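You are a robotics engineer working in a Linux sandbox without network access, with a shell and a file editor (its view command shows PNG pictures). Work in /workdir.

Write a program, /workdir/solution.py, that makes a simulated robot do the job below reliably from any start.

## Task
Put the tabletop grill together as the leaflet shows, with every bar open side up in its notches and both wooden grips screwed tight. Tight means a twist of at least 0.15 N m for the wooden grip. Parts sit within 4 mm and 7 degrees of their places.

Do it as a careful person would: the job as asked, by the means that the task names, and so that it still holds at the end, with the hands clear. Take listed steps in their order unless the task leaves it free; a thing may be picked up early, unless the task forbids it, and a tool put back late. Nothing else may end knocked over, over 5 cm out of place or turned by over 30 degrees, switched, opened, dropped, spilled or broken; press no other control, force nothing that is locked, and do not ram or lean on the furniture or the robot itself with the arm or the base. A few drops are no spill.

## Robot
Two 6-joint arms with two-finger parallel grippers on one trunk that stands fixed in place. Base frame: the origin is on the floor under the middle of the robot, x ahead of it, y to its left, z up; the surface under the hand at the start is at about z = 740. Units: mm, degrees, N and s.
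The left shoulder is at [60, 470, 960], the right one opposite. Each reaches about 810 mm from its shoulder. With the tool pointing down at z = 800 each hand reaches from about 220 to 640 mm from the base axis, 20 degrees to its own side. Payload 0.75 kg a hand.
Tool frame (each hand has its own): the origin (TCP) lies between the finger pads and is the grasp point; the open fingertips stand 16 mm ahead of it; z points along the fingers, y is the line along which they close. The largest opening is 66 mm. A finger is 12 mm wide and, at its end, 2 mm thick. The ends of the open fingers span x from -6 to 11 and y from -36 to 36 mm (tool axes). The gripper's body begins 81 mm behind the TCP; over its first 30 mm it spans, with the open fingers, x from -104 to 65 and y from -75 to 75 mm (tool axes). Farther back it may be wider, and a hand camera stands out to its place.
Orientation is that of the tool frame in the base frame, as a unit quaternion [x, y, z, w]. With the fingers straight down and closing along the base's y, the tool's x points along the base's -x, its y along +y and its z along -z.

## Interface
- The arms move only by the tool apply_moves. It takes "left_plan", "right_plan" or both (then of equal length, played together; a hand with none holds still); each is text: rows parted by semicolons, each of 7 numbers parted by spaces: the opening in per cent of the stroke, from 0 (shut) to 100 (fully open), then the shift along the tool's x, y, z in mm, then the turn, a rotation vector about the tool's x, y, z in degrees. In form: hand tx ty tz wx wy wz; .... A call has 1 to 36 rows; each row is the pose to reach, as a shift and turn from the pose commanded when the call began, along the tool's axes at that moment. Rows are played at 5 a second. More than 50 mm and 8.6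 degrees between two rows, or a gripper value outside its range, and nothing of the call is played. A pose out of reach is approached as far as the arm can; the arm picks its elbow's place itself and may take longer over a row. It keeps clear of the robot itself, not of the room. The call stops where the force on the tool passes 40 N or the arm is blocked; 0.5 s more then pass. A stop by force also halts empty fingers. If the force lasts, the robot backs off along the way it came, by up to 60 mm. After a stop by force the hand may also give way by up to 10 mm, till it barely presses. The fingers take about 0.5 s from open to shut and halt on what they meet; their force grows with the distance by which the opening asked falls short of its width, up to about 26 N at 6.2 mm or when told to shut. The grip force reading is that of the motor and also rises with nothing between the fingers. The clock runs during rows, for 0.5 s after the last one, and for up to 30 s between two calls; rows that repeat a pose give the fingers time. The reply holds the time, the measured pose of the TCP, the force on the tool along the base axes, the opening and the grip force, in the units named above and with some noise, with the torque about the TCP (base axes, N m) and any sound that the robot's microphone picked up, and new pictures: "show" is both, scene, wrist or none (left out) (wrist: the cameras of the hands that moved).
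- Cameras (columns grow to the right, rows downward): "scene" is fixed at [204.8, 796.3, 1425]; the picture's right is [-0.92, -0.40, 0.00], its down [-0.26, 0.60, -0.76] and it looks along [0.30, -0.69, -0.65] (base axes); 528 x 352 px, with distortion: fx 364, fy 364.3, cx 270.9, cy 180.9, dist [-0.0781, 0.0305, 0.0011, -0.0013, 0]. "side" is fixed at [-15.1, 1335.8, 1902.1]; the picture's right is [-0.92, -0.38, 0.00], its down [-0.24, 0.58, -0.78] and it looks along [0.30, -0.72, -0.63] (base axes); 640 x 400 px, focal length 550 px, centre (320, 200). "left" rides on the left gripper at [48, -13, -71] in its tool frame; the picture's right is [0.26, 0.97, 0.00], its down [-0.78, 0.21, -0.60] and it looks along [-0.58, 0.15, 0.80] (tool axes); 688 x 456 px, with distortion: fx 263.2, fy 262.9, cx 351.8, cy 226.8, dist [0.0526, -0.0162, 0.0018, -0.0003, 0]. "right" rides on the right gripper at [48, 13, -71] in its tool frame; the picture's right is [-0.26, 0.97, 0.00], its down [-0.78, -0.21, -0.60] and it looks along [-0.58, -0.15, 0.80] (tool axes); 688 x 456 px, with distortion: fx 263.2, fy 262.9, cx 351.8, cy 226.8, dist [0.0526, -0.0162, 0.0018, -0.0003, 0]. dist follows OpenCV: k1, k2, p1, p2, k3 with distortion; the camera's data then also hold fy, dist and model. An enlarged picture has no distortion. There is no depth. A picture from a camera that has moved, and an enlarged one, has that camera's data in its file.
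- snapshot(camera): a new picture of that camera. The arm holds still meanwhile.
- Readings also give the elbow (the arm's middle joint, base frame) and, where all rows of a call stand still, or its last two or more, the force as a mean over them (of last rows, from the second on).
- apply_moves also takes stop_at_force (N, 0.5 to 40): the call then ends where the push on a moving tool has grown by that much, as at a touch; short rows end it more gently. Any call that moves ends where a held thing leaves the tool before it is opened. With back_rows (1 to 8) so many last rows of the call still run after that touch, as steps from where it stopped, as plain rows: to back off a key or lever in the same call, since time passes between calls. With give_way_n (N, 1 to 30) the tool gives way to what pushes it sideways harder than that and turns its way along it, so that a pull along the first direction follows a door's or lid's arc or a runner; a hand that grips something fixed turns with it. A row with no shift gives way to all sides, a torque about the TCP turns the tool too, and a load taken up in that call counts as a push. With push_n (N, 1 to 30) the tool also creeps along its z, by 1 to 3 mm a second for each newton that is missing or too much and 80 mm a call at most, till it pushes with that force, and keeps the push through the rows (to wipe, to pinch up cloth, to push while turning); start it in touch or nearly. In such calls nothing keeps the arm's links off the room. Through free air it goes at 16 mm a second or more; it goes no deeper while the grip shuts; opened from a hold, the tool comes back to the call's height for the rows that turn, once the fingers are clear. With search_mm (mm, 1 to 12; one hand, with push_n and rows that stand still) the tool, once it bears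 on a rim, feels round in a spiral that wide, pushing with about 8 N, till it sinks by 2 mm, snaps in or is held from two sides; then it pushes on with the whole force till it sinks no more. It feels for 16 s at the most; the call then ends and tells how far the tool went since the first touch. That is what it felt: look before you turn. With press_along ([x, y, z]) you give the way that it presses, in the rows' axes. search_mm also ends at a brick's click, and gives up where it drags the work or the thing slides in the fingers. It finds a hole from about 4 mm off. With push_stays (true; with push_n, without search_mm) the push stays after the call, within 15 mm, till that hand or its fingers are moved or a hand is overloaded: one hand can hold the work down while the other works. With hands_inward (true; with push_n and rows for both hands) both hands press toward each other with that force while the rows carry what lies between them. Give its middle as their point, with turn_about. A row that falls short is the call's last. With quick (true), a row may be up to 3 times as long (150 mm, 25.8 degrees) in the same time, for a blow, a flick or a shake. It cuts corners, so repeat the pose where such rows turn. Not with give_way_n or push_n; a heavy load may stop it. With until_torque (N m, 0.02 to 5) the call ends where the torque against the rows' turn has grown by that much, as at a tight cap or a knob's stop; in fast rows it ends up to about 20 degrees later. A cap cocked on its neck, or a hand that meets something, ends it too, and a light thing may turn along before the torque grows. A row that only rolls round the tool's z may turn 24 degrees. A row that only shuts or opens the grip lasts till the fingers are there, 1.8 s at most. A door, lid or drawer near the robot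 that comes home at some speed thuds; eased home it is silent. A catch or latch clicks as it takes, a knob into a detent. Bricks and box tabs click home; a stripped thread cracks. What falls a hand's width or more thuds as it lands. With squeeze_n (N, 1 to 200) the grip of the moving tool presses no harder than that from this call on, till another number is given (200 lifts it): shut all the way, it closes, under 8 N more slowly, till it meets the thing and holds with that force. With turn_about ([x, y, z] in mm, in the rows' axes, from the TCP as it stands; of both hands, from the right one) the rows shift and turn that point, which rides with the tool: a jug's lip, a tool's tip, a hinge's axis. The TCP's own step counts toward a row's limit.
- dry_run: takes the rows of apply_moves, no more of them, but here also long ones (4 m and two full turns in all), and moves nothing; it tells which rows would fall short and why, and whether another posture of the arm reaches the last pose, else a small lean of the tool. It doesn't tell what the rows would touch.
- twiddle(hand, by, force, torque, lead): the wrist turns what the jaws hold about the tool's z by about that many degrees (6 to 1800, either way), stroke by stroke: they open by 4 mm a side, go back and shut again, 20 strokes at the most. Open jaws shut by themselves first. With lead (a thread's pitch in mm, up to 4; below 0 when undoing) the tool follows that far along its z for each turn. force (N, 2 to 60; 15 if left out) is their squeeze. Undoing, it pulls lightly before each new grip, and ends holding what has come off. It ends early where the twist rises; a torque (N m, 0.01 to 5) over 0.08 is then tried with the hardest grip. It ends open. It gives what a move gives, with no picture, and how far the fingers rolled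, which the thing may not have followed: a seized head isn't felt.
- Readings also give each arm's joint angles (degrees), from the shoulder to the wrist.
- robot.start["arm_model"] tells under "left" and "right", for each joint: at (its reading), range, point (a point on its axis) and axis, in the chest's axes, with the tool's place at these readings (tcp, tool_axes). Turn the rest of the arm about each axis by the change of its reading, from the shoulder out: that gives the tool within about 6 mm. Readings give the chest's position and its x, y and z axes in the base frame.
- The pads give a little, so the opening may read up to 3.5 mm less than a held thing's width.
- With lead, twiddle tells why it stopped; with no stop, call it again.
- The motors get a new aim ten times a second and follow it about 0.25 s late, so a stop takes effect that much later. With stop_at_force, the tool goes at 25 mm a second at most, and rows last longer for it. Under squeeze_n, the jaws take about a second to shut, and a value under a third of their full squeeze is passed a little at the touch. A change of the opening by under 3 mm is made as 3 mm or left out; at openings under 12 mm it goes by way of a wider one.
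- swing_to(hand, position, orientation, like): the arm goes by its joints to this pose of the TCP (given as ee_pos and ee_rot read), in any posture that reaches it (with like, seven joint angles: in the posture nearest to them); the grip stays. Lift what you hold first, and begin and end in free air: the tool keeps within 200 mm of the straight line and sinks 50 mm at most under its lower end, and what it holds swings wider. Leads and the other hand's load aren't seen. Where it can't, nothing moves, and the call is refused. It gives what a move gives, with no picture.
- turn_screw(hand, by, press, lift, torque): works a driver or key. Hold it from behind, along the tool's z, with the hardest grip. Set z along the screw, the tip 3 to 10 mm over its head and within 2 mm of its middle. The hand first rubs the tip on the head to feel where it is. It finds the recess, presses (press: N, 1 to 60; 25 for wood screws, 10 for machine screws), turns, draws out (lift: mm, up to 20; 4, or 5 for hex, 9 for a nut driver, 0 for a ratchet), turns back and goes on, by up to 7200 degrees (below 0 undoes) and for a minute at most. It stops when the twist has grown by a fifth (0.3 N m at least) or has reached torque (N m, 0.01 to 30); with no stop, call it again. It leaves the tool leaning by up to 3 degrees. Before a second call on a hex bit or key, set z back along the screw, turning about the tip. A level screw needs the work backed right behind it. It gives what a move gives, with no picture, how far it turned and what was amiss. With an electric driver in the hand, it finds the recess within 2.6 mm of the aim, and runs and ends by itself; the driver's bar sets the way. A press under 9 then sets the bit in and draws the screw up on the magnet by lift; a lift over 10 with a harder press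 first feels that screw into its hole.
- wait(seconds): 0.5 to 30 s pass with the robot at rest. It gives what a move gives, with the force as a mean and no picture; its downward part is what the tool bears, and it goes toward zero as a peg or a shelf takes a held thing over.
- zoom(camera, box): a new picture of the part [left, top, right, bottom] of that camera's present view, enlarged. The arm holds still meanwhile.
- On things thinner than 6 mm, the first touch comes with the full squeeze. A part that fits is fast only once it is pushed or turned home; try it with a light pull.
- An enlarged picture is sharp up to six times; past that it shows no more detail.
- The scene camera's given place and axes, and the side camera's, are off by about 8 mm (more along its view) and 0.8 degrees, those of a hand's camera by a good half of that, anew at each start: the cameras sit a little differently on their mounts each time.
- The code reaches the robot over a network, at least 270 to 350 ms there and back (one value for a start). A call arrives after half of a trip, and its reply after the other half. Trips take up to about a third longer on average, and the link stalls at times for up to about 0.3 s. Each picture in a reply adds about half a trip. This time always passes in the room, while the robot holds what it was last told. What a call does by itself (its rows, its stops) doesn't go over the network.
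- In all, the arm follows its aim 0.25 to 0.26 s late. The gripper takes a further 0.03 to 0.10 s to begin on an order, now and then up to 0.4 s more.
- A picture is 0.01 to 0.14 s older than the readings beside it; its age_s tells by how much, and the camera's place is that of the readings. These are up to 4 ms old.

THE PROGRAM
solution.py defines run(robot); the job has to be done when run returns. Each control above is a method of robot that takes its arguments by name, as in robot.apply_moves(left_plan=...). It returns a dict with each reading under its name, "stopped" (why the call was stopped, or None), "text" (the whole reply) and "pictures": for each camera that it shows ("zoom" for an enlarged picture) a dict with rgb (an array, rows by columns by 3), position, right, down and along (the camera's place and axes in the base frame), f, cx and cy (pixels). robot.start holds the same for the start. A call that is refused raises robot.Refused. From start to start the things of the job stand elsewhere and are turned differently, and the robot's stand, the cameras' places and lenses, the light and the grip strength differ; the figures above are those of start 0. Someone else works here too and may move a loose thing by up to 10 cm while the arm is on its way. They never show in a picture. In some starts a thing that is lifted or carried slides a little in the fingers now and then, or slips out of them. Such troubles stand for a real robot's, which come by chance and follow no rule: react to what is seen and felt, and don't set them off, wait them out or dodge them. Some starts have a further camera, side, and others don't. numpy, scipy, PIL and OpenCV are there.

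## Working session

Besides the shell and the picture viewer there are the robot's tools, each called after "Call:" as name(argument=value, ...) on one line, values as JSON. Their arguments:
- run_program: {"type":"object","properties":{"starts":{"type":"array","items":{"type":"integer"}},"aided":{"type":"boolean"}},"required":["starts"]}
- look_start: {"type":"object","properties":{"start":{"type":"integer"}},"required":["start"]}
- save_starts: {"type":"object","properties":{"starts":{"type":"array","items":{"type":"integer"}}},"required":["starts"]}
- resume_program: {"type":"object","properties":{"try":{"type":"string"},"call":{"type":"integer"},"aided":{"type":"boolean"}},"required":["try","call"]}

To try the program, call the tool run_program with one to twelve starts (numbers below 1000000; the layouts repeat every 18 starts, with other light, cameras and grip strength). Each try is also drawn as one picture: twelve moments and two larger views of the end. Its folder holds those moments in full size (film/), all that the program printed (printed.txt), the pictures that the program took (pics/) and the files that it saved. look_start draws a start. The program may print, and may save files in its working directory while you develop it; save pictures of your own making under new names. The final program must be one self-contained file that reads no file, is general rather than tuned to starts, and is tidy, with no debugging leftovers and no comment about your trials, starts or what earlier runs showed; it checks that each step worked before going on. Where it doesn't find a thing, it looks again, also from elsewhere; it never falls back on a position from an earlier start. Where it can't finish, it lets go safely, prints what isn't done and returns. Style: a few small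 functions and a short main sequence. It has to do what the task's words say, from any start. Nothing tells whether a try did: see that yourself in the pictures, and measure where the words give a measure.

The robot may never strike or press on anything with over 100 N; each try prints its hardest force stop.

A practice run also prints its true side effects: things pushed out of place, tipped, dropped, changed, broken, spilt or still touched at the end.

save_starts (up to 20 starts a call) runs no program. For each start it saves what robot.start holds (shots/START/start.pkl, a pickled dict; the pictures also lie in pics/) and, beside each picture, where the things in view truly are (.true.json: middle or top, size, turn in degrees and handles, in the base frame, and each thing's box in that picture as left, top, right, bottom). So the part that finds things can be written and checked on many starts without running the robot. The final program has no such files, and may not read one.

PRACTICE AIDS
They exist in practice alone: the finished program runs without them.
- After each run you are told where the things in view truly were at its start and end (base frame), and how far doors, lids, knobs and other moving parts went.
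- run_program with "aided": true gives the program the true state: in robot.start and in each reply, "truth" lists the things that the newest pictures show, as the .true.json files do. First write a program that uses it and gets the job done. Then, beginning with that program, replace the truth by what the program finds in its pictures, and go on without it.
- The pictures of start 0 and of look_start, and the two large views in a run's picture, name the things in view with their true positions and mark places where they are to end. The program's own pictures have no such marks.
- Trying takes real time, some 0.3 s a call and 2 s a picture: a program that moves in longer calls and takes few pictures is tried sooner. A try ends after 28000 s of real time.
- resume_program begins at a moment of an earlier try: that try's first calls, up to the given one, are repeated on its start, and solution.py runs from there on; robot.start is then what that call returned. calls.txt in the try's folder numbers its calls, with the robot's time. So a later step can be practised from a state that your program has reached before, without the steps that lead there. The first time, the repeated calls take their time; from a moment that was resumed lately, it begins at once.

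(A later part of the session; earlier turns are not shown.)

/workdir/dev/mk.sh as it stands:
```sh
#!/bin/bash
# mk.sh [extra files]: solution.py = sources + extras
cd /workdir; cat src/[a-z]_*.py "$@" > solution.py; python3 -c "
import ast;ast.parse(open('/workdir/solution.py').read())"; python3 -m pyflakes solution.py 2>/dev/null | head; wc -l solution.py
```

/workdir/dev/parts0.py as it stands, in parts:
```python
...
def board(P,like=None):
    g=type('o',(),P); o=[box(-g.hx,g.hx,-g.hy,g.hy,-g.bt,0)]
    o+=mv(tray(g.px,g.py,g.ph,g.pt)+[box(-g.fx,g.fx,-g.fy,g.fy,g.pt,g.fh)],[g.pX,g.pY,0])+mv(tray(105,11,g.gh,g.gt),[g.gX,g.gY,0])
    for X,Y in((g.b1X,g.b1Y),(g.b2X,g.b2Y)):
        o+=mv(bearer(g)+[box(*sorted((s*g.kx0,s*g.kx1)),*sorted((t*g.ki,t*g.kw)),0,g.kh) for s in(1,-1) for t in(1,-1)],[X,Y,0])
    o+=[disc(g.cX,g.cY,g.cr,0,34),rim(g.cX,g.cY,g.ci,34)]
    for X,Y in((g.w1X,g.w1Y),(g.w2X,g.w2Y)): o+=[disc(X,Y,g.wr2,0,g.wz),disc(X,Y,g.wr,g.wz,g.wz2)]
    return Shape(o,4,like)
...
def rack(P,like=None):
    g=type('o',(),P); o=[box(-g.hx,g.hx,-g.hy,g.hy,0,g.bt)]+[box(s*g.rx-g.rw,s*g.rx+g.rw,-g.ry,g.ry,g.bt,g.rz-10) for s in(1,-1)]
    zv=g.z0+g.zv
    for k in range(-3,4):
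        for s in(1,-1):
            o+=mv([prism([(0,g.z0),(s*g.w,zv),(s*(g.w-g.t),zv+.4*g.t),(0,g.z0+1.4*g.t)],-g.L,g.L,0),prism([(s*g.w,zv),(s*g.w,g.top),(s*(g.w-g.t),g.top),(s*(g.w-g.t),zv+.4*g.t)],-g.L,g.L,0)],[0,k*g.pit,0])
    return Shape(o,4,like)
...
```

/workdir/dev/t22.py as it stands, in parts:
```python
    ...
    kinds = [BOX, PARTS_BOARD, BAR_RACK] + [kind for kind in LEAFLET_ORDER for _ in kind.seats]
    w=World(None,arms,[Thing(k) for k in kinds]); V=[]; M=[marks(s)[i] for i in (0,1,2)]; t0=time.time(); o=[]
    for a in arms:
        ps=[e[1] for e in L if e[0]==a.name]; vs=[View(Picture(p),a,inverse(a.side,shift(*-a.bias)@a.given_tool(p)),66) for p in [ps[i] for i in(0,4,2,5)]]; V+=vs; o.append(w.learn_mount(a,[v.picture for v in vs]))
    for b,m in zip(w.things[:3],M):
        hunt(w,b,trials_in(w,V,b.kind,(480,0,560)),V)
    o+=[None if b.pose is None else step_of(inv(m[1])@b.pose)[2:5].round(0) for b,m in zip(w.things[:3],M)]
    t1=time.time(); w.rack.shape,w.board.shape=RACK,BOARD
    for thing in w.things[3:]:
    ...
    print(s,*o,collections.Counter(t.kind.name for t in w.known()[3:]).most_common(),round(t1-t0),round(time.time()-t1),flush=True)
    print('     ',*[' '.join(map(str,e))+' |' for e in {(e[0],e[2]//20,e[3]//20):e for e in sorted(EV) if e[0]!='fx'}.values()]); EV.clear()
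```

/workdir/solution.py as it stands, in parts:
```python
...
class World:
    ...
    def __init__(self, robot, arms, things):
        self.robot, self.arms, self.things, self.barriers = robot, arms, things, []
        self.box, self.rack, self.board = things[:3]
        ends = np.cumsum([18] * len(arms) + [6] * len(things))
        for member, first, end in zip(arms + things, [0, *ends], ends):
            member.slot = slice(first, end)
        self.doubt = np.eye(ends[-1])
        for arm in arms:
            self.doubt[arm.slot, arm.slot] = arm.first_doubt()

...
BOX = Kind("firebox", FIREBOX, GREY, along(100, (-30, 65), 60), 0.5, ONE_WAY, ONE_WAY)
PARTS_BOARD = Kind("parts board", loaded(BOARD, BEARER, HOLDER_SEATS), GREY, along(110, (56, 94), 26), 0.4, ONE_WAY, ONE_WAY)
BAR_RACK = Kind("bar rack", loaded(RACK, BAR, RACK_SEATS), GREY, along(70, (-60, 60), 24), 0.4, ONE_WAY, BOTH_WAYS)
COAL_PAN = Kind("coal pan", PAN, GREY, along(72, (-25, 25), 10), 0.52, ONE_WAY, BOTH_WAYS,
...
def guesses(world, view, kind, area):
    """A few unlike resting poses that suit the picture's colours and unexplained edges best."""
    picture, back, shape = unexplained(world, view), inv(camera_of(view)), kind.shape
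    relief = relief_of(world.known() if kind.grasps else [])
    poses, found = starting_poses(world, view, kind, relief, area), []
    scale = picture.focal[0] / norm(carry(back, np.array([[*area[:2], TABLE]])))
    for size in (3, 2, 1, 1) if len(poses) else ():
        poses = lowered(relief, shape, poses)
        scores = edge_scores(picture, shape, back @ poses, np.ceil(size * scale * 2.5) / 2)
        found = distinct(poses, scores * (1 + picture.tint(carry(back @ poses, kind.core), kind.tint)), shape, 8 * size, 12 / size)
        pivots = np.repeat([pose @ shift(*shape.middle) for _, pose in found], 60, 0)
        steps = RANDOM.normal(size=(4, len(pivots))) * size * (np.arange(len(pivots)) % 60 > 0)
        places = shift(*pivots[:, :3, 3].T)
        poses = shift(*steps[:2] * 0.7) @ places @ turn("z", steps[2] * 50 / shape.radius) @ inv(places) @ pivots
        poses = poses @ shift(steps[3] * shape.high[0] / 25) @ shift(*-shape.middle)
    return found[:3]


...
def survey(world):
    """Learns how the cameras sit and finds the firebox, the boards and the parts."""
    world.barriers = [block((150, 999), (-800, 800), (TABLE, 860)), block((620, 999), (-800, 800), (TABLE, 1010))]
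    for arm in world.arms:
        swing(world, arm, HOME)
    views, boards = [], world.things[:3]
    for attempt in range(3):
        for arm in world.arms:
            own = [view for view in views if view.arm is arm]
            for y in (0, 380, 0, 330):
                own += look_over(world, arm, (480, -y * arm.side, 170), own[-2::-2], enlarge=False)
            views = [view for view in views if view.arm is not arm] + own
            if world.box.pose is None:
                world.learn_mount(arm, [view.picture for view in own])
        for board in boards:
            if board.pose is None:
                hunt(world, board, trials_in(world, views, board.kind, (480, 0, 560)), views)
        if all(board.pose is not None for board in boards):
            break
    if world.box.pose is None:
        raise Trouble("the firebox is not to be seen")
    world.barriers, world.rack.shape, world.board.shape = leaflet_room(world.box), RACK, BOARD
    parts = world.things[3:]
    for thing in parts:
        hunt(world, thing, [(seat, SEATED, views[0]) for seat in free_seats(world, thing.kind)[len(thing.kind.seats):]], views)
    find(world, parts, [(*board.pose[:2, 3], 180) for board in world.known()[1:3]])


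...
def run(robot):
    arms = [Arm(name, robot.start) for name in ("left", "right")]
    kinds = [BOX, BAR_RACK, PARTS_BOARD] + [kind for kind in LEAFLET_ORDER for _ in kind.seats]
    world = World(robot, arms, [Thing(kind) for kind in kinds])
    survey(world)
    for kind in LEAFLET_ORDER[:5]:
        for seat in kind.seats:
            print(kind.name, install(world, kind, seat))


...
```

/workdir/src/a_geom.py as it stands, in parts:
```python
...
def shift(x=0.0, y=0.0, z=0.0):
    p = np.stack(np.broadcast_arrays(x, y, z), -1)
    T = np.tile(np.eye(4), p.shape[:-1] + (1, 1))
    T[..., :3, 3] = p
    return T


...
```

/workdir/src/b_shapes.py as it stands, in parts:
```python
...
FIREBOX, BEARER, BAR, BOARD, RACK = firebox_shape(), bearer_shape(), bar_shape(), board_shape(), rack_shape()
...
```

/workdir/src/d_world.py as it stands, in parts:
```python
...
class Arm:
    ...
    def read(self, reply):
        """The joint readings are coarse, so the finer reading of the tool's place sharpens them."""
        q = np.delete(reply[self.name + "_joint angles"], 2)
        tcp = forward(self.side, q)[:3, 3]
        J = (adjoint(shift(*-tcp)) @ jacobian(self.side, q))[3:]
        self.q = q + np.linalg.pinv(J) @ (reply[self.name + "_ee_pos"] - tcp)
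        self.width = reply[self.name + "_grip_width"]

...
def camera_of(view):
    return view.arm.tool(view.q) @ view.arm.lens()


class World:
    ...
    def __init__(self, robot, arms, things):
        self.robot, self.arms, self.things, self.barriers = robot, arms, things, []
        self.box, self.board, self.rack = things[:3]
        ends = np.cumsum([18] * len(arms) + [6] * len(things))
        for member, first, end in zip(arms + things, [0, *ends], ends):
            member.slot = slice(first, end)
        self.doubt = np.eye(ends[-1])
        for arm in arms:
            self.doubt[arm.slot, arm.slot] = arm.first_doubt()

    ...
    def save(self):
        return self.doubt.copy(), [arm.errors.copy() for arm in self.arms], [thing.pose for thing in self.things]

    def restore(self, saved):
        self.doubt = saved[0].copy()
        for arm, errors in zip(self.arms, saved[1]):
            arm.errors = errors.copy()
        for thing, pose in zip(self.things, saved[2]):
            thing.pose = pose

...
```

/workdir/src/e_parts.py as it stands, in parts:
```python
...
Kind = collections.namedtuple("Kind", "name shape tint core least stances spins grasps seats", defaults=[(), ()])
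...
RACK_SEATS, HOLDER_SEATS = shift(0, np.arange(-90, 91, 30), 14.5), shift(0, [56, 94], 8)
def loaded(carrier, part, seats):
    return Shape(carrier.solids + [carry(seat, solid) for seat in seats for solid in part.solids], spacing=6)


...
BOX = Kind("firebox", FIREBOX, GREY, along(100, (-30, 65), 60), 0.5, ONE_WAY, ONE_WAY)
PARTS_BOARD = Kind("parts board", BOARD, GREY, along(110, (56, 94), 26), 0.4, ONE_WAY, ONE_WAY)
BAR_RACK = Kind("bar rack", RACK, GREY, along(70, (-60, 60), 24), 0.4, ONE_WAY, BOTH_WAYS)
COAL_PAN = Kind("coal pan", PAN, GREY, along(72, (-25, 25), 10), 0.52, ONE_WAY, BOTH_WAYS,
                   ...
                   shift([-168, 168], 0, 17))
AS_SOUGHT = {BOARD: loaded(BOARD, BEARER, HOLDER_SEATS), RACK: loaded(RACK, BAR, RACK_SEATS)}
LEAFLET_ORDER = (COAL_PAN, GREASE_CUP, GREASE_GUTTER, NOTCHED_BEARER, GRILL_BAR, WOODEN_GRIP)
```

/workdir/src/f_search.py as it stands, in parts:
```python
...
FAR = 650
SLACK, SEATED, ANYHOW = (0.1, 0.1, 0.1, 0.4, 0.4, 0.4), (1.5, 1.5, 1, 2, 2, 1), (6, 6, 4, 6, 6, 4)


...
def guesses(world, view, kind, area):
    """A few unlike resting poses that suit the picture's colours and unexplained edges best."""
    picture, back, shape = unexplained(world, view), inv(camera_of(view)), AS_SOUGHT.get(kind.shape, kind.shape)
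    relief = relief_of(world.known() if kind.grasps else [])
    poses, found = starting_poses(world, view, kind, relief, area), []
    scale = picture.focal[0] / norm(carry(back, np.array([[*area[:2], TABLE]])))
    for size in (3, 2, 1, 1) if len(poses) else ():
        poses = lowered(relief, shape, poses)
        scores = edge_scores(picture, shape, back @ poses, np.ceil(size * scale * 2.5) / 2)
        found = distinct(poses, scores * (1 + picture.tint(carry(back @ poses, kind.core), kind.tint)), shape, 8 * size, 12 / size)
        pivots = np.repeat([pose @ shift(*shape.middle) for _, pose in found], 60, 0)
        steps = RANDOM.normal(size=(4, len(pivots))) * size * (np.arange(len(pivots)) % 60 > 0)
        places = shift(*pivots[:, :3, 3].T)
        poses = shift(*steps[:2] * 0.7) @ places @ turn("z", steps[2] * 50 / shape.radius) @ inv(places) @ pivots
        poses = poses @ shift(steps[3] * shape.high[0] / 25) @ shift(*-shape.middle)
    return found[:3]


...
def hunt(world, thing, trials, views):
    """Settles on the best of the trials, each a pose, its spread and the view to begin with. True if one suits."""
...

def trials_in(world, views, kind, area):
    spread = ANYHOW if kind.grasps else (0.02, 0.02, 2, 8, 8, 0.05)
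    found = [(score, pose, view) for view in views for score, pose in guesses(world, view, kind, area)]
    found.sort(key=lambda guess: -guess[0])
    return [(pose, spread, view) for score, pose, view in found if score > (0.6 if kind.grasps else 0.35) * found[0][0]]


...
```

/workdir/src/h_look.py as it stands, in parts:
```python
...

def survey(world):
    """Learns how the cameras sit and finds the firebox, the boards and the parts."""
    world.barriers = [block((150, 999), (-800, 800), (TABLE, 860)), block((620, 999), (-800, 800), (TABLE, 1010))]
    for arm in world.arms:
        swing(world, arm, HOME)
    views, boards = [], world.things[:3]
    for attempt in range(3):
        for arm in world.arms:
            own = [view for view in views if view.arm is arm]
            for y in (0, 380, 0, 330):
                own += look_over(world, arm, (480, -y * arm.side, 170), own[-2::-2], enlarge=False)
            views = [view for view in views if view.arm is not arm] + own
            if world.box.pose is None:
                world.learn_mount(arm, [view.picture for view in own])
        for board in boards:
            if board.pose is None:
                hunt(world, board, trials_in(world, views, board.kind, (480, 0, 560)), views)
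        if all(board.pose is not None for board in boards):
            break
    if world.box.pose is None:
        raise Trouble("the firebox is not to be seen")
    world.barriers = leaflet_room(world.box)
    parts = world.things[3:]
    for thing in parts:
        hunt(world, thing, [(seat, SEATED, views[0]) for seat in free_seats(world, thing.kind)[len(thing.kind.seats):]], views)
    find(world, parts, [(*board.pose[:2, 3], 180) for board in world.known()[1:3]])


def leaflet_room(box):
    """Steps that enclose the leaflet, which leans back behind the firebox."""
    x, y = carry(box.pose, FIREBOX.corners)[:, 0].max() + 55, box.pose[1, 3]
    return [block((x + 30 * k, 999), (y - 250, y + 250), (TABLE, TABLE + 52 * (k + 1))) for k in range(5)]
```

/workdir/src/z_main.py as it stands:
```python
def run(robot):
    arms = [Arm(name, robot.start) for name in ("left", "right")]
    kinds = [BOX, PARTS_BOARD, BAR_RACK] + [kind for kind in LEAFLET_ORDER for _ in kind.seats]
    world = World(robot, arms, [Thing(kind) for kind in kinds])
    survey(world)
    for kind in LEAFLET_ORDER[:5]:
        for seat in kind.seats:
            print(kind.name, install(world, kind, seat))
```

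```bash
cd /workdir; python3 - <<'E'
p='src/e_parts.py'; s=open(p).read()
s=s.replace('Kind("parts board", loaded(BOARD, BEARER, HOLDER_SEATS),','Kind("parts board", BOARD,').replace('Kind("bar rack", loaded(RACK, BAR, RACK_SEATS),','Kind("bar rack", RACK,')
s=s.replace('LEAFLET_ORDER =','AS_SOUGHT = {BOARD: loaded(BOARD, BEARER, HOLDER_SEATS), RACK: loaded(RACK, BAR, RACK_SEATS)}\nLEAFLET_ORDER =')
open(p,'w').write(s)
p='src/f_search.py'; s=open(p).read()
s=s.replace('inv(camera_of(view)), kind.shape\n    relief','inv(camera_of(view)), AS_SOUGHT.get(kind.shape, kind.shape)\n    relief')
open(p,'w').write(s)
p='src/h_look.py'; s=open(p).read()
s=s.replace('''    world.barriers, world.rack.shape, world.board.shape = leaflet_room(world.box), RACK, BOARD
''','''    world.barriers = leaflet_room(world.box)
''')
open(p,'w').write(s)
p='src/d_world.py'; s=open(p).read()
s=s.replace("self.box, self.rack, self.board = things[:3]","self.box, self.board, self.rack = things[:3]")
open(p,'w').write(s)
p='src/z_main.py'; s=open(p).read()
s=s.replace("[BOX, BAR_RACK, PARTS_BOARD]","[BOX, PARTS_BOARD, BAR_RACK]")
open(p,'w').write(s)
p='dev/t22.py'; s=open(p).read()
s=s.replace("[BOX, BAR_RACK, PARTS_BOARD]","[BOX, PARTS_BOARD, BAR_RACK]").replace("for i in (0,2,1)]","for i in (0,1,2)]")
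s=s.replace("print('     ',*[' '.join(map(str,e))+' |' for e in EV if e[0]!='fx'])","print('     ',*[' '.join(map(str,e))+' |' for e in {(e[0],e[2]//20,e[3]//20):e for e in sorted(EV) if e[0]!='fx'}.values()])")
open(p,'w').write(s)
E
grep -n AS_SOUGHT src/*.py
cd dev; (OMP_NUM_THREADS=1 timeout 560 python3 t22.py 0 > /tmp/a0.txt 2>&1 &  OMP_NUM_THREADS=1 timeout 560 python3 t22.py 1 > /tmp/a1.txt 2>&1; wait); cat /tmp/a0.txt /tmp/a1.txt; cd ..; dev/mk.sh dev/hooks.py
```

```text
src/e_parts.py:50:AS_SOUGHT = {BOARD: loaded(BOARD, BEARER, HOLDER_SEATS), RACK: loaded(RACK, BAR, RACK_SEATS)}
src/f_search.py:85:    picture, back, shape = unexplained(world, view), inv(camera_of(view)), AS_SOUGHT.get(kind.shape, kind.shape)
0 True True [ 0. -2.  1.] [ 0.  1. -1.] [179.   5.  -1.] [('bar', 7), ('bearer', 2)] 28 2
      bk 280 542 395 | pd 60 61 197 | pd 138 488 410 | pd 185 593 381 | pd 266 458 -251 | pd 271 519 -134 | pd 793 507 -253 |
2 True True [ 0. -0. -0.] [-0. -2. -0.] [ 0. -1.  1.] [('bar', 7), ('bearer', 2)] 29 2
      bk 428 441 368 | bk 277 441 342 | pd 70 801 -24 | pd 76 400 325 | pd 99 403 522 | pd 198 403 369 | pd 249 495 369 | pd 357 403 -294 | pd 571 448 -295 |
4 True True [ 0. -1.  1.] [-0. -1.  1.] [-179.   -4.    1.] [('bar', 7), ('bearer', 2)] 30 2
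      bk 440 401 354 | pd 36 33 527 | pd 92 467 360 | pd 261 353 379 | pd 228 398 -301 | pd 236 447 327 | pd 575 399 -295 |
6 True True [ 0. -1.  2.] [ 0. -1.  1.] [-0. -0.  3.] [('bar', 7), ('bearer', 2)] 29 2
      bk 599 323 306 | pd 48 49 491 | pd 73 805 -44 | pd 394 268 309 | pd 528 405 -350 |
8 True True [ 0. -2.  0.] [1. 2. 1.] [-179.   -1.    2.] [('bar', 7), ('bearer', 2)] 32 2
      bk 146 423 404 | bk 323 426 430 | pd 182 368 436 | pd 321 406 -247 | pd 701 452 -245 |
10 True True [ 0. -2.  1.] [0. 3. 0.] [180.   2.   2.] [('bar', 7), ('bearer', 2)] 31 1
      bk 290 598 424 | pd 175 649 421 | pd 370 505 -255 | pd 722 550 -253 |
14 True True [ 1.  3. -1.] [ 1. -1.  0.] [-179.   -7.   -3.] [('bar', 7), ('bearer', 2)] 30 2
      bk 252 402 262 | bk 746 393 241 | pd 43 -4 535 | pd 77 824 -63 | pd 80 867 -20 | pd 138 463 268 | pd 375 443 222 | pd 392 342 264 | pd 439 466 -388 |
16 True True [-0.  3.  3.] [ 0.  4. -3.] [-180.    2.   -2.] [('bar', 7), ('bearer', 2)] 32 2
      bk 181 423 347 | bk 364 427 375 | pd 54 804 -127 | pd 63 31 519 | pd 172 371 382 | pd 498 405 -296 |
1 True True [-0. -1. -5.] [171.  25. 663.] None [] 31 0
      pd 96 793 -58 | pd 91 63 302 | pd 217 363 278 | pd 355 317 286 | pd 369 396 -394 | pd 490 425 268 |
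3 True True [-0.  3.  5.] [-0.  5. -2.] [-180.    4.   -2.] [('bar', 6), ('bearer', 2)] 27 2
      bk 29 94 -478 | bk 157 516 387 | bk 255 521 421 | pd 39 54 -268 | pd 42 50 -260 | pd 44 55 522 | pd 120 549 -138 | pd 138 573 416 | pd 209 188 196 | pd 627 544 -249 |
5 True True [ 0. -0. -1.] [ 1. -1.  0.] [180.  -0.   1.] [('bar', 7), ('bearer', 2)] 29 2
      bk 158 451 442 | bk 261 456 476 | pd 28 355 401 | pd 38 4 475 | pd 40 32 523 | pd 57 392 429 | pd 183 620 -619 | pd 695 404 -200 | pd 676 403 -201 |
7 True True [0. 3. 3.] [-0. -5. -3.] [-0. -4. -2.] [('bar', 7), ('bearer', 2)] 28 2
      bk 281 347 412 | pd 19 36 -273 | pd 37 38 -511 | pd 42 33 473 | pd 63 762 150 | pd 102 34 535 | pd 338 352 -248 | pd 594 397 -248 |
9 True True [-0. -0.  2.] [0. 0. 0.] [0. 3. 0.] [('bar', 6), ('bearer', 2)] 34 2
      bk 241 463 291 | bk 594 462 315 | pd 200 470 268 | pd 288 515 337 | pd 531 392 -351 |
13 True True [-0. -2.  1.] [-0.  0.  1.] [ 0. -0.  1.] [('bar', 7), ('bearer', 2)] 34 2
      bk 358 346 302 | bk 475 356 232 | bk 641 353 267 | pd 49 9 530 | pd 88 819 52 | pd 157 370 -280 | pd 312 722 -80 | pd 317 723 -81 | pd 342 298 262 | pd 405 408 275 | pd 464 376 -397 |
15 True True [0. 0. 3.] [-0.  2. -1.] [-180.    1.   -0.] [('bar', 6), ('bearer', 2)] 29 2
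      bk 401 450 337 | bk 388 449 340 | pd 29 826 55 | pd 38 55 491 | pd 137 445 -231 | pd 457 451 -350 | pd 160 411 -353 | pd 264 503 331 |
17 True True [ 0.  2. -3.] [-0. -4. -2.] [-0. -4.  0.] [('bar', 7), ('bearer', 2)] 28 1
      bk 271 400 480 | bk 271 401 478 | pd 17 841 84 | pd 50 839 102 | pd 58 845 45 | pd 161 346 466 | pd 237 458 -78 | pd 614 452 -196 |
1415 solution.py
```

```bash
cd /workdir; python3 - <<'E'
p='src/e_parts.py'; s=open(p).read()
s=s.replace('Kind("parts board", BOARD,','Kind("parts board", loaded(BOARD, BEARER, HOLDER_SEATS),').replace('Kind("bar rack", RACK,','Kind("bar rack", loaded(RACK, BAR, RACK_SEATS),')
s=s.replace('AS_SOUGHT = {BOARD: loaded(BOARD, BEARER, HOLDER_SEATS), RACK: loaded(RACK, BAR, RACK_SEATS)}\n','')
open(p,'w').write(s)
p='src/f_search.py'; s=open(p).read()
s=s.replace('AS_SOUGHT.get(kind.shape, kind.shape)','kind.shape')
s=s.replace('''def trials_in(world, views, kind, area):
    spread = ANYHOW if kind.grasps else (0.02, 0.02, 2, 8, 8, 0.05)
''','''def trials_in(world, views, kind, area):
    spread = ANYHOW if kind.grasps else LEVEL
''')
s=s.replace("SLACK, SEATED, ANYHOW = (0.1, 0.1, 0.1, 0.4, 0.4, 0.4), (1.5, 1.5, 1, 2, 2, 1), (6, 6, 4, 6, 6, 4)","SLACK, SEATED, ANYHOW = (0.1, 0.1, 0.1, 0.4, 0.4, 0.4), (1.5, 1.5, 1, 2, 2, 1), (6, 6, 4, 6, 6, 4)\nLEVEL = (0.02, 0.02, 2, 8, 8, 0.05)")
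open(p,'w').write(s)
p='src/h_look.py'; s=open(p).read()
s=s.replace('''def survey(world):
''','''def find_boards(world, views):
    """The boards are told apart by what lies on them; as a row of bars also matches one place on, the bare outline decides."""
    for board, bare in zip(world.things, (FIREBOX, BOARD, RACK)):
        before = world.save()
        if board.pose is None and hunt(world, board, trials_in(world, views, board.kind, (480, 0, 560)), views):
            board.shape, rough = bare, board.pose
            if bare is RACK:
                world.restore(before)
                hunt(world, board, [(rough @ shift(y=y), LEVEL, view) for y in (-30, 0, 30) for view in views], views)
    return all(board.pose is not None for board in world.things[:3])


def survey(world):
''')
s=s.replace('''        for board in boards:
            if board.pose is None:
                hunt(world, board, trials_in(world, views, board.kind, (480, 0, 560)), views)
        if all(board.pose is not None for board in boards):
            break
''','''        if find_boards(world, views):
            break
''').replace("    views, boards = [], world.things[:3]\n","    views = []\n")
open(p,'w').write(s)
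p='dev/t22.py'; s=open(p).read()
s=s.replace('''    for b,m in zip(w.things[:3],M):
        hunt(w,b,trials_in(w,V,b.kind,(480,0,560)),V)
''','''    find_boards(w,V)
''')
s=s.replace("; w.rack.shape,w.board.shape=RACK,BOARD","")
s=s[:s.index("    print('     ',")]
open(p,'w').write(s)
E
cd dev; (OMP_NUM_THREADS=1 timeout 560 python3 t22.py 0 > /tmp/a0.txt 2>&1 &  OMP_NUM_THREADS=1 timeout 560 python3 t22.py 1 > /tmp/a1.txt 2>&1; wait); cat /tmp/a0.txt /tmp/a1.txt; cd ..; dev/mk.sh dev/hooks.py
```

```text
0 True True [ 0. -2.  2.] [-0.  1. -1.] [179.   5.  -1.] [('bar', 7), ('bearer', 2)] 33 2
2 True True [ 0. -0. -0.] [-0. -2.  0.] [-180.   -1.    1.] [('bar', 7), ('bearer', 2)] 36 2
4 True True [ 0. -2.  1.] [ 0. -2.  1.] [-180.   -4.    2.] [('bar', 7), ('bearer', 2)] 36 2
6 True True [ 0. -1.  2.] [ 0. -1.  1.] [180.  -0.   3.] [('bar', 7), ('bearer', 2)] 37 2
8 True True [ 0. -0.  1.] [ 0.  2. -1.] [-180.   -1.    0.] [('bar', 7), ('bearer', 2)] 37 2
10 True True [ 0. -3.  0.] [1. 3. 3.] [180.   1.   4.] [('bar', 7), ('bearer', 2)] 35 1
14 True True [ 1.  3. -2.] [ 1. -0.  2.] [-179.   -7.   -2.] [('bar', 7), ('bearer', 2)] 38 2
16 True True [-0.  2.  2.] [ 0.  4. -2.] [ 0.  1. -1.] [('bar', 7), ('bearer', 2)] 36 2
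1 True True [-0.  1. -5.] [-0. -5. -1.] [180.  -5.  -2.] [('bar', 7), ('bearer', 2)] 37 2
3 True True [-0.  4.  5.] [-0.  5. -4.] [-180.    5.   -2.] [('bar', 6), ('bearer', 2)] 32 2
5 True True [ 0. -1. -2.] [ 1. -1.  1.] [-0. -1.  1.] [('bar', 7), ('bearer', 2)] 34 2
7 True True [0. 2. 3.] [-0. -3. -4.] [-1. -2. -3.] [('bar', 7), ('bearer', 2)] 35 2
9 True True [-0. -0.  3.] [ 0.  1. -0.] [0. 3. 0.] [('bar', 6), ('bearer', 2)] 41 2
13 True True [-0.  0.  1.] [-1. -1. -1.] [ 0.  0. -1.] [('bar', 7), ('bearer', 2)] 40 2
15 True True [0. 1. 3.] [-0.  3. -1.] [-180.    2.   -1.] [('bar', 6), ('bearer', 2)] 35 2
17 True True [ 1. -0. -4.] [-0. -3. -1.] [-0. -5.  3.] [('bar', 7), ('bearer', 2)] 32 2
1424 solution.py
```

Call:
run_program(starts=[11])

```text
start 11: the program ran to its end; ended at 1567 s after 745 calls; force stops 0; side effects: none; picture: runs/013_start11/film.png
truly, at the start (base frame, mm): grill firebox middle [397.0, 30.0, 787.0], turned -90.0 degrees; grill bar middle [323.0, 467.0, 761.0], turned -79.0 degrees; grill bar middle [329.0, 437.0, 761.0], turned -79.0 degrees; grill bar middle [335.0, 408.0, 761.0], turned -79.0 degrees; grill bar middle [340.0, 378.0, 761.0], turned -79.0 degrees; grill bar middle [346.0, 349.0, 761.0], turned -79.0 degrees; grill bar middle [352.0, 320.0, 761.0], turned -79.0 degrees; grill bar middle [358.0, 290.0, 761.0], turned -79.0 degrees; notched bearer middle [408.0, -204.0, 766.0], turned -2.0 degrees; notched bearer middle [407.0, -242.0, 766.0], turned -2.0 degrees; grease gutter middle [405.0, -284.0, 756.0], turned -2.0 degrees; coal pan middle [342.0, -360.0, 767.0], turned -2.0 degrees; grease cup middle [470.0, -361.0, 765.0], turned -92.0 degrees; wooden grip middle [528.0, -338.0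, 773.0], turned -92.0 degrees; wooden grip middle [526.0, -388.0, 773.0], turned -92.0 degrees; grill bar board middle [340.0, 378.0, 751.0], turned -79.0 degrees
truly, at the end (base frame, mm): grill firebox middle [397.0, 30.0, 787.0], turned -90.0 degrees; grill bar middle [413.0, 30.0, 846.0], turned -90.0 degrees; grill bar middle [415.0, 60.0, 846.0], turned -90.0 degrees; grill bar middle [415.0, 0.0, 846.0], turned 90.0 degrees; grill bar middle [415.0, 120.0, 846.0], turned -90.0 degrees; grill bar middle [346.0, 349.0, 761.0], turned -79.0 degrees; grill bar middle [352.0, 320.0, 761.0], turned -79.0 degrees; grill bar middle [415.0, -60.0, 846.0], turned -90.0 degrees; notched bearer middle [465.0, 30.0, 830.0], turned -90.0 degrees; notched bearer middle [364.0, 30.0, 830.0], turned 90.0 degrees; grease gutter middle [327.0, 30.0, 826.0], turned 90.0 degrees; coal pan middle [414.0, 30.0, 808.0], turned -90.0 degrees; grease cup middle [319.0, 30.0, 776.0], turned 111.0 degrees; wooden grip middle [528.0, -339.0, 773.0], turned -92.0 degrees; wooden grip middle [526.0, -389.0, 773.0], turned -92.0 degrees; tabletop grill leaflet middle [719.0, 168.0, 873.0], turned -82.0 degrees
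coal pan True
grease cup False
grease gutter True
bearer True
bearer True
bar True
trouble the fingers shut to 0.0 mm
bar True
bar True
bar True
bar True
trouble the fingers shut to 0.0 mm
trouble the fingers shut to 0.0 mm
trouble the fingers shut to 0.0 mm
trouble the fingers shut to 0.0 mm
bar False
trouble the fingers shut to 0.0 mm
trouble the fingers shut to 0.0 mm
bar True
```

View /workdir/runs/013_start11/film.png

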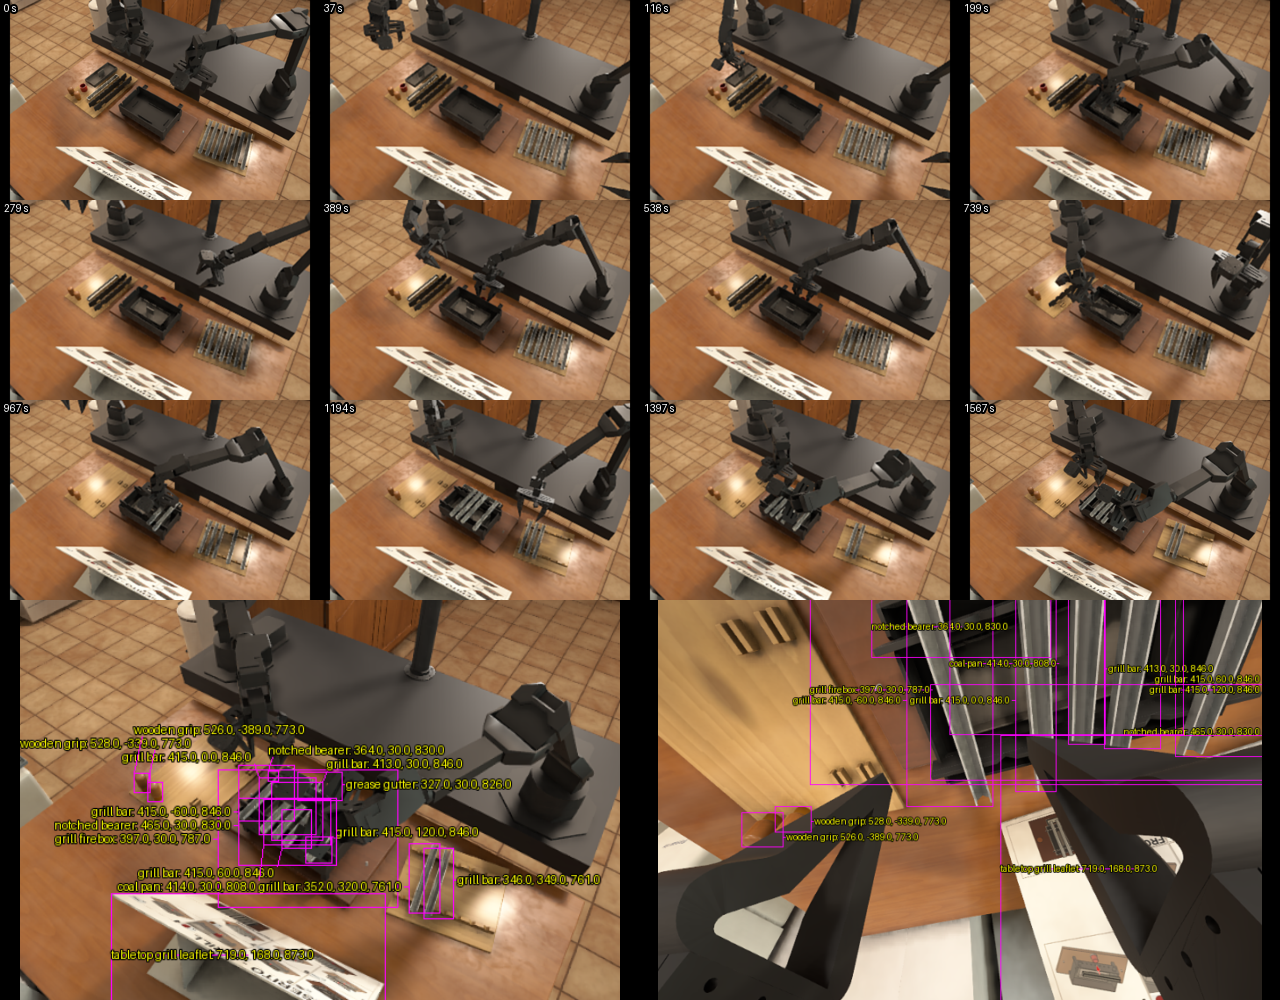

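```bash
cd /workdir; cp -r src /tmp/src_013
ls runs/013_start11 | head -20; wc runs/013_start11/log.txt; sed -n 1,110p runs/013_start11/log.txt | cut -c1-230
```

```text
calls.txt
film
film.png
log.txt
moves.pkl
pics
printed.txt
solution.py
v0027.jpg
v0030.jpg
v0033.jpg
v0037.jpg
v0044.jpg
v0048.jpg
v0058.jpg
v0063.jpg
v0070.jpg
v0073.jpg
v0081.jpg
v0085.jpg
   841  17206 100166 runs/013_start11/log.txt
[   3     7]     move left 10 err [-2.1   0.33 -2.09] 0.35 dq [ 0.15 -0.15  0.57  0.07 -0.08  0.15] F [-3.0, 2.9, -4.9] w 66.0
[   6    13]     move left 8 err [-0.53  0.51  4.69] 0.68 dq [-0.11 -0.61 -0.26  0.07  0.19 -0.17] F [-0.6, 0.4, -0.1] w 66.0
[   9    20]     move left 7 err [ 0.53  0.55 -7.09] 0.90 dq [ 0.01  0.76 -0.11 -0.35  0.06  0.19] F [1.1, 0.5, 0.3] w 66.0
[  12    26]     move left 12 err [ 1.5   1.07 -2.35] 0.29 dq [ 0.04  0.36 -0.26 -0.2  -0.27 -0.18] F [-0.7, -0.5, -2.4] w 66.0
[  15    32]     move right 10 err [-0.13 -0.7  -1.  ] 0.49 dq [-0.04  0.22 -0.18 -0.02  0.45 -0.05] F [0.7, 0.7, 0.1] w 66.0
[  18    37]     move right 8 err [-2.77 -0.36 -2.85] 0.25 dq [-0.   -0.58  1.45  0.26 -0.73  0.14] F [-6.3, -2.8, -5.2] w 66.0
[  21    43]     move right 6 err [ 2.39 -1.61 -1.61] 0.44 dq [-0.13  0.41 -0.5  -0.41  0.15 -0.23] F [6.3, 1.7, 2.2] w 66.0
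[  25    52]     move right 8 err [-1.8   0.46 -0.31] 0.34 dq [ 0.14 -0.11  0.05  0.38  0.01  0.11] F [-3.0, -7.4, -1.3] w 66.0
[  27    53]   hunt firebox0 18 c=[397.4  25.3 787.5] yaw=-90.0 tilt=0.0
[  27    53]   hunt board1 22 c=[ 406.3 -301.9  762.5] yaw=-2.1 tilt=0.0
[  27    53]   hunt rack2 12 c=[343.3 376.1 756. ] yaw=11.5 tilt=0.0
[  27    53]   hunt rack2 24 c=[342.7 376.6 751. ] yaw=11.3 tilt=0.0
[  27    53]   hunt bearer6 2 c=[ 409.9 -208.   766.5] yaw=-2.1 tilt=0.4
[  27    53]   hunt bearer7 1 c=[ 408.3 -245.8  766.6] yaw=-2.1 tilt=0.2
[  27    53]   hunt bar8 7 c=[342.9 375.9 761.7] yaw=11.3 tilt=1.4
[  27    53]   hunt bar9 6 c=[331.1 435.5 762.8] yaw=11.7 tilt=0.4
[  27    53]   hunt bar10 5 c=[325.2 465.7 762.2] yaw=11.5 tilt=0.3
[  27    53]   hunt bar11 4 c=[336.8 405.4 761.1] yaw=11.3 tilt=1.1
[  27    53]   hunt bar12 3 c=[360.5 287.9 761.3] yaw=11.2 tilt=0.9
[  27    53]   hunt bar13 2 c=[348.3 348.  761.5] yaw=11.4 tilt=0.6
[  27    53]   hunt bar14 1 c=[354.1 318.  761.1] yaw=11.2 tilt=0.8
[  28    88]     move right 8 err [ 0.42  0.32 -0.69] 0.20 dq [ 0.09  0.08  0.01 -0.15 -0.13 -0.05] F [-2.2, -1.2, -2.7] w 66.0
[  30    90]   see 30 right f410 firebox0:226/0.67/0.4 board1:181/0.91/0.2 bearer6:209/0.84/0.3 bearer7:191/0.91/0.2
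[  30    90]   hunt pan3 1 lost
[  30    90]   hunt cup4 1 lost
[  30    90]   hunt gutter5 1 lost
[  30    90]   hunt grip15 2 lost
[  30    90]   hunt pan3 3 c=[ 343.8 -363.1  766.9] yaw=178.0 tilt=1.0
[  30    90]   hunt cup4 1 c=[ 472.1 -363.6  763.9] yaw=-4.6 tilt=0.4
[  30    90]   hunt gutter5 3 c=[ 406.8 -285.7  755.6] yaw=178.1 tilt=9.2
[  30    90]   hunt grip15 3 lost
[  31    99]     move right 9 err [-0.59  0.47  0.12] 0.40 dq [ 0.04 -0.12 -0.02  0.2  -0.13  0.19] F [-0.3, -4.8, -1.8] w 66.0
[  33   100]   see 33 right f400 firebox0:259/0.76/0.8 board1:304/0.60/0.5 pan3:409/0.72/0.3 cup4:140/0.73/1.6 gutter5:395/0.77/2.0 bearer6:252/0.90/0.2 bearer7:252/0.93/0.1
[  33   100]   hunt grip15 2 lost
[  33   100]   hunt grip15 3 c=[ 529.9 -340.5  774.8] yaw=24.2 tilt=0.7
[  33   100]   hunt grip16 3 c=[ 528.9 -391.2  774.7] yaw=-8.8 tilt=2.5
[  33   100] FOUND firebox0 c=[397.7  28.3 787.5] yaw=-90.2 tilt=0.0
[  33   100] FOUND board1 c=[ 406.  -300.9  749.7] yaw=-2.1 tilt=0.0
[  33   100] FOUND rack2 c=[342.  377.8 751. ] yaw=11.1 tilt=0.0
[  33   100] FOUND pan3 c=[ 343.8 -363.   766.5] yaw=178.0 tilt=0.6
[  33   100] FOUND cup4 c=[ 472.4 -363.5  765.3] yaw=-4.5 tilt=0.9
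[  33   100] FOUND gutter5 c=[ 406.5 -286.   757.5] yaw=178.1 tilt=9.3
[  33   100] FOUND bearer6 c=[ 409.7 -207.1  766.5] yaw=-2.1 tilt=0.2
[  33   100] FOUND bearer7 c=[ 408.2 -245.   766.7] yaw=-2.1 tilt=0.0
[  33   100] FOUND bar8 c=[342.4 376.4 760.9] yaw=11.2 tilt=1.3
[  33   100] FOUND bar9 c=[330.8 436.  762.5] yaw=11.7 tilt=0.4
[  33   100] FOUND bar10 c=[325.  466.1 762.2] yaw=11.5 tilt=0.3
[  33   100] FOUND bar11 c=[336.6 405.6 761.1] yaw=11.3 tilt=1.1
[  33   100] FOUND bar12 c=[360.5 288.  761.2] yaw=11.2 tilt=0.9
[  33   100] FOUND bar13 c=[348.3 348.  761.6] yaw=11.5 tilt=0.6
[  33   100] FOUND bar14 c=[354.2 317.9 761.1] yaw=11.2 tilt=0.9
[  33   100] FOUND grip15 c=[ 530.  -340.5  774.7] yaw=24.2 tilt=0.8
[  33   100] FOUND grip16 c=[ 528.9 -391.2  774.7] yaw=-8.8 tilt=2.5
[  33   100] left [-0.2   0.07 -0.19  1.19 -0.93 -3.29 -0.12  0.07  0.   -1.    0.79 -0.24 -0.2  -0.    0.06 -8.21  1.13  9.59]
[  33   100] right [ 0.9   0.28 -0.68 -2.8   0.1  -4.16  0.    0.09  0.   -1.06 -0.95 -0.21 -0.44  0.28  0.35  4.78  0.56 -8.61]
[  33   100] route pan3 1.9 right [  0.   8.   0.   0.   0. -20.] goal
[  33   100] pick pan3 c=[ 343.8 -363.   766.5] yaw=178.0 tilt=0.6
[  35   111]     move right 11 err [1.89 0.07 2.4 ] 0.48 dq [ 0.02 -0.28 -0.24 -0.22  0.07  0.22] F [0.7, 0.5, -0.8] w 66.0
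[  37   113]   see 37 right f275 board1:90/0.99/0.6 pan3:302/0.67/1.3 cup4:154/0.71/0.4 gutter5:135/0.57/0.7 bearer6:51/0.90/0.7 bearer7:53/0.93/0.2 grip15:96/0.83/0.1 grip16:95/0.83/0.4
[  38   116]     move right 5 err [0.33 0.19 0.45] 0.32 dq [ 0.02 -0.02 -0.1  -0.03  0.13 -0.27] F [-3.0, -0.7, -1.3] w 22.5
[  39   119]     move right 6 err [ 0.04 -0.23 -0.28] 0.27 dq [-0.05  0.11 -0.09  0.    0.12  0.18] F [-0.7, -1.2, -1.6] w 22.5
[  40   120] picked w 5.8 [ 0.   -0.21  0.   -0.21  0.   -0.2 ]
[  40   120] route pan3 1.4 right [  0.   8.   0.   0.   0. -20.] goal
[  40   120] put_down pan3
[  42   129]     move right 21 err [-1.94 -1.99 -4.77] 0.71 dq [-0.07 -0.02  0.92  0.33 -0.26 -0.12] F [4.0, 6.1, 1.7] w 5.8
[  44   131]   see 44 right f275 firebox0:90/0.87/1.3 pan3:114/0.90/1.4
[  44   131]     held pan3 [ 0.18 -0.29 -0.05 -0.8  -0.01 -1.47] c=[412.6  25.2 816.1] yaw=-90.1 tilt=1.0 seat0 [-0.87 -0.51  0.15  3.17 -2.89  7.35] sd [0.66 1.12 0.47 0.7  0.33 0.8 ]
[  46   141]     move left 16 err [0.29 2.2  1.62] 0.44 dq [-0.29 -0.42  0.14  0.56  0.17 -0.37] F [2.3, -4.9, 1.0] w 66.0
[  48   143]   see 48 left f492 firebox0:424/0.82/1.0 pan3:391/0.95/1.1 bearer6:54/0.92/0.1
[  48   143]     held pan3 [ 0.45 -0.49  0.05 -0.26  0.1  -1.5 ] c=[412.9  26.3 816.2] yaw=-90.2 tilt=1.3 seat0 [-1.15 -0.62  0.06  2.27 -2.92  7.42] sd [0.32 0.26 0.29 0.45 0.27 0.46]
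[  49   145]     move right 1 err [-0.54 -1.01 -5.37] 0.68 dq [ 0.09  0.62 -0.25 -0.34  0.21  0.24] F [0.6, 0.3, -3.0] w 5.8
[  50   147]     move right 1 err [ 0.24 -0.22 -2.43] 0.36 dq [-0.05  0.58 -0.7   0.05  0.47  0.04] F [2.5, 3.2, -2.1] w 5.8
[  51   149]     move right 1 err [ 0.75 -1.2  -4.27] 0.54 dq [-0.02  0.52 -0.25 -0.34  0.1  -0.16] F [8.1, 10.7, -1.2] w 5.8
[  52   150]     move right 1 err [-1.59 -1.52 -7.57] 0.59 dq [-0.07  0.21  1.02  0.34 -0.72 -0.16] F [-4.9, -5.5, -6.6] w 5.8
[  53   153]     move right 5 err [1.97 0.66 8.91] 0.61 dq [-0.08 -0.55 -0.59 -0.11  0.59 -0.19] F [-11.2, -13.2, -3.9] w 5.8
[  53   153] let_go c=[417.5  29.1 816.2] yaw=-90.1 tilt=0.6 seat0 [ 0.44  0.38  0.17 -0.89  2.21  7.45]
[  55   157]     move right 6 err [ 1.48 -0.39  4.95] 0.56 dq [-0.07 -0.59  0.22 -0.18 -0.13  0.18] F [-2.0, -2.6, -2.2] w 21.8
[  56   159]     move right 3 err [0.61 0.99 5.31] 0.53 dq [-0.   -0.23 -0.53  0.05  0.23 -0.03] F [9.1, 10.8, 1.8] w 66.0
[  58   161]   see 58 right f275 firebox0:341/0.73/0.4 board1:250/0.80/0.7 pan3:311/0.70/2.1 cup4:153/0.61/0.2 gutter5:309/0.92/0.4 bearer6:215/0.77/0.3 bearer7:176/0.55/0.1 grip15:84/0.96/0.2 grip16:57/0.81/0.2
[  58   161] put pan3 c=[416.2  30.4 816.1] yaw=-90.3 tilt=2.5 seat0 [ 2.4   0.61 -0.08 -2.47  1.35  7.36]
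[  58   161] route pan3 1.2 left [  0.  -8.   0.   0.   0. -20.] goal
[  58   161] pick pan3 c=[416.2  30.4 816.1] yaw=-90.3 tilt=2.5 seat0 [ 2.4   0.61 -0.08 -2.47  1.35  7.36]
[  60   170]     move right 15 err [-6.22 -2.13 12.56] 2.28 dq [-0.03 -2.19 -0.33 -0.22  0.28  0.2 ] F [0.4, 0.2, 2.6] w 66.0
[  61   173]     move left 5 err [-2.09 -0.59 -3.43] 0.53 dq [ 0.25  0.35 -0.01 -0.13  0.17  0.33] F [3.6, -4.2, 2.2] w 66.0
[  63   174]   see 63 left f275 firebox0:278/0.82/0.7 board1:114/0.81/0.5 pan3:290/0.80/2.2 cup4:156/0.54/0.1 gutter5:243/0.69/0.4 bearer6:169/0.71/0.1 bearer7:165/0.61/0.3 grip15:83/0.93/0.2 grip16:55/0.74/0.1
[  64   177]     move left 4 err [ 0.44  1.88 -1.78] 0.58 dq [-0.01  0.14  0.05 -0.46  0.19  0.32] F [-0.3, 1.4, 0.4] w 21.8
[  65   179]     move left 1 err [-0.21 -0.01 -1.71] 0.31 dq [-0.03  0.09  0.18  0.14 -0.27 -0.38] F [5.9, -8.4, 0.5] w 21.8
[  66   182]     move left 6 err [0.09 0.83 0.32] 0.21 dq [-0.1  -0.12  0.15  0.11  0.02  0.04] F [-0.7, 0.1, 0.0] w 21.8
[  67   183] picked w 5.8 [ 0.    0.03  0.   -0.74  0.    0.8 ]
[  67   183] route pan3 0.5 left [  0.  -8.   0.   1.   0. -21.] goal
[  67   183] put_down pan3
[  68   186]     move left 5 err [-0.44 -0.15 -1.7 ] 0.33 dq [ 0.04  0.33 -0.31 -0.    0.28  0.16] F [-3.3, 4.0, -3.4] w 5.8
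[  70   187]   see 70 left f275 pan3:83/0.83/4.4
[  70   187]     held pan3 [ 0.04 -1.44 -0.01 -1.92 -0.03  4.72] c=[415.1  26.1 815.3] yaw=-90.2 tilt=1.2 seat0 [-0.33 -1.18  0.07  2.54 -0.83  6.59] sd [0.71 1.43 0.58 0.95 0.36 0.9 ]
[  71   193]     move right 16 err [ 0.62  1.53 11.36] 1.17 dq [-0.07 -0.61 -1.11  0.26  0.62 -0.1 ] F [1.1, 4.2, 1.0] w 66.0
[  73   195]   see 73 right f658 firebox0:516/0.91/0.7 board1:47/0.57/0.3 pan3:365/0.90/0.6
[  73   195]     held pan3 [-0.2  -1.5   0.01 -2.11 -0.15  4.84] c=[414.8  25.6 815.5] yaw=-90.2 tilt=1.3 seat0 [-0.11 -1.25  0.09  2.95 -1.01  6.75] sd [0.29 0.4  0.37 0.53 0.3  0.52]
[  74   197]     move left 1 err [-0.64  0.43 -1.31] 0.06 dq [ 0.01 -0.07  0.4   0.04 -0.3   0.02] F [-7.9, 9.5, -4.5] w 5.8
[  75   199]     move left 1 err [-0.25  0.13 -0.12] 0.10 dq [-0.    0.02 -0.02  0.04  0.09  0.02] F [-4.5, 4.9, -4.2] w 5.8
[  76   202]     move left 5 err [ 0.18 -0.16  1.89] 0.15 dq [ 0.   -0.11 -0.17 -0.02  0.25  0.17] F [-7.6, 8.4, -2.8] w 5.8
[  76   202] let_go c=[415.9  28.  809.1] yaw=-90.1 tilt=0.0 seat0 [ 0.01 -0.02  0.15  0.18  0.19  0.39]
[  78   206]     move left 6 err [ 0.16 -0.4  -1.39] 0.21 dq [ 0.02  0.26 -0.23 -0.02  0.06 -0.16] F [8.9, -10.6, 0.1] w 21.8
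[  79   208]     move left 4 err [ 0.15 -0.11 -0.67] 0.32 dq [-0.03  0.36 -0.54  0.07  0.48 -0.09] F [6.7, -7.3, 0.7] w 66.0
[  81   210]   see 81 left f275 firebox0:295/0.88/0.2 board1:123/0.84/0.1 pan3:292/0.86/0.6 cup4:156/0.63/0.0 gutter5:243/0.72/0.1 bearer6:169/0.76/0.1 bearer7:164/0.66/0.1 grip15:86/0.97/0.2 grip16:57/0.74/0.1
[  81   210] put pan3 c=[416.1  28.  808.6] yaw=-90.2 tilt=0.6 seat0 [ 0.42 -0.37  0.15  0.29  0.45 -0.15]
[  81   210] route cup4 1.3 right [  0.  12.   0.   2.   0. -20.] goal
[  81   210] pick cup4 c=[ 472.3 -363.4  765.2] yaw=-4.9 tilt=0.6
[  82   215]     move left 14 err [-5.    0.62  8.47] 1.73 dq [-0.05 -1.75  0.04  0.14 -0.01 -0.2 ] F [-3.4, -0.1, -3.3] w 66.0
[  83   220]     move right 13 err [0.57 0.19 2.04] 0.41 dq [ 0.03 -0.34  0.11 -0.06 -0.19  0.05] F [7.9, 2.3, 0.9] w 66.0
[  85   221]   see 85 right f275 board1:54/0.98/0.2 cup4:138/1.00/1.0 gutter5:94/0.65/0.5 bearer6:53/0.91/0.3 bearer7:55/0.93/0.2 grip15:89/0.80/0.3 grip16:89/0.80/0.3
```

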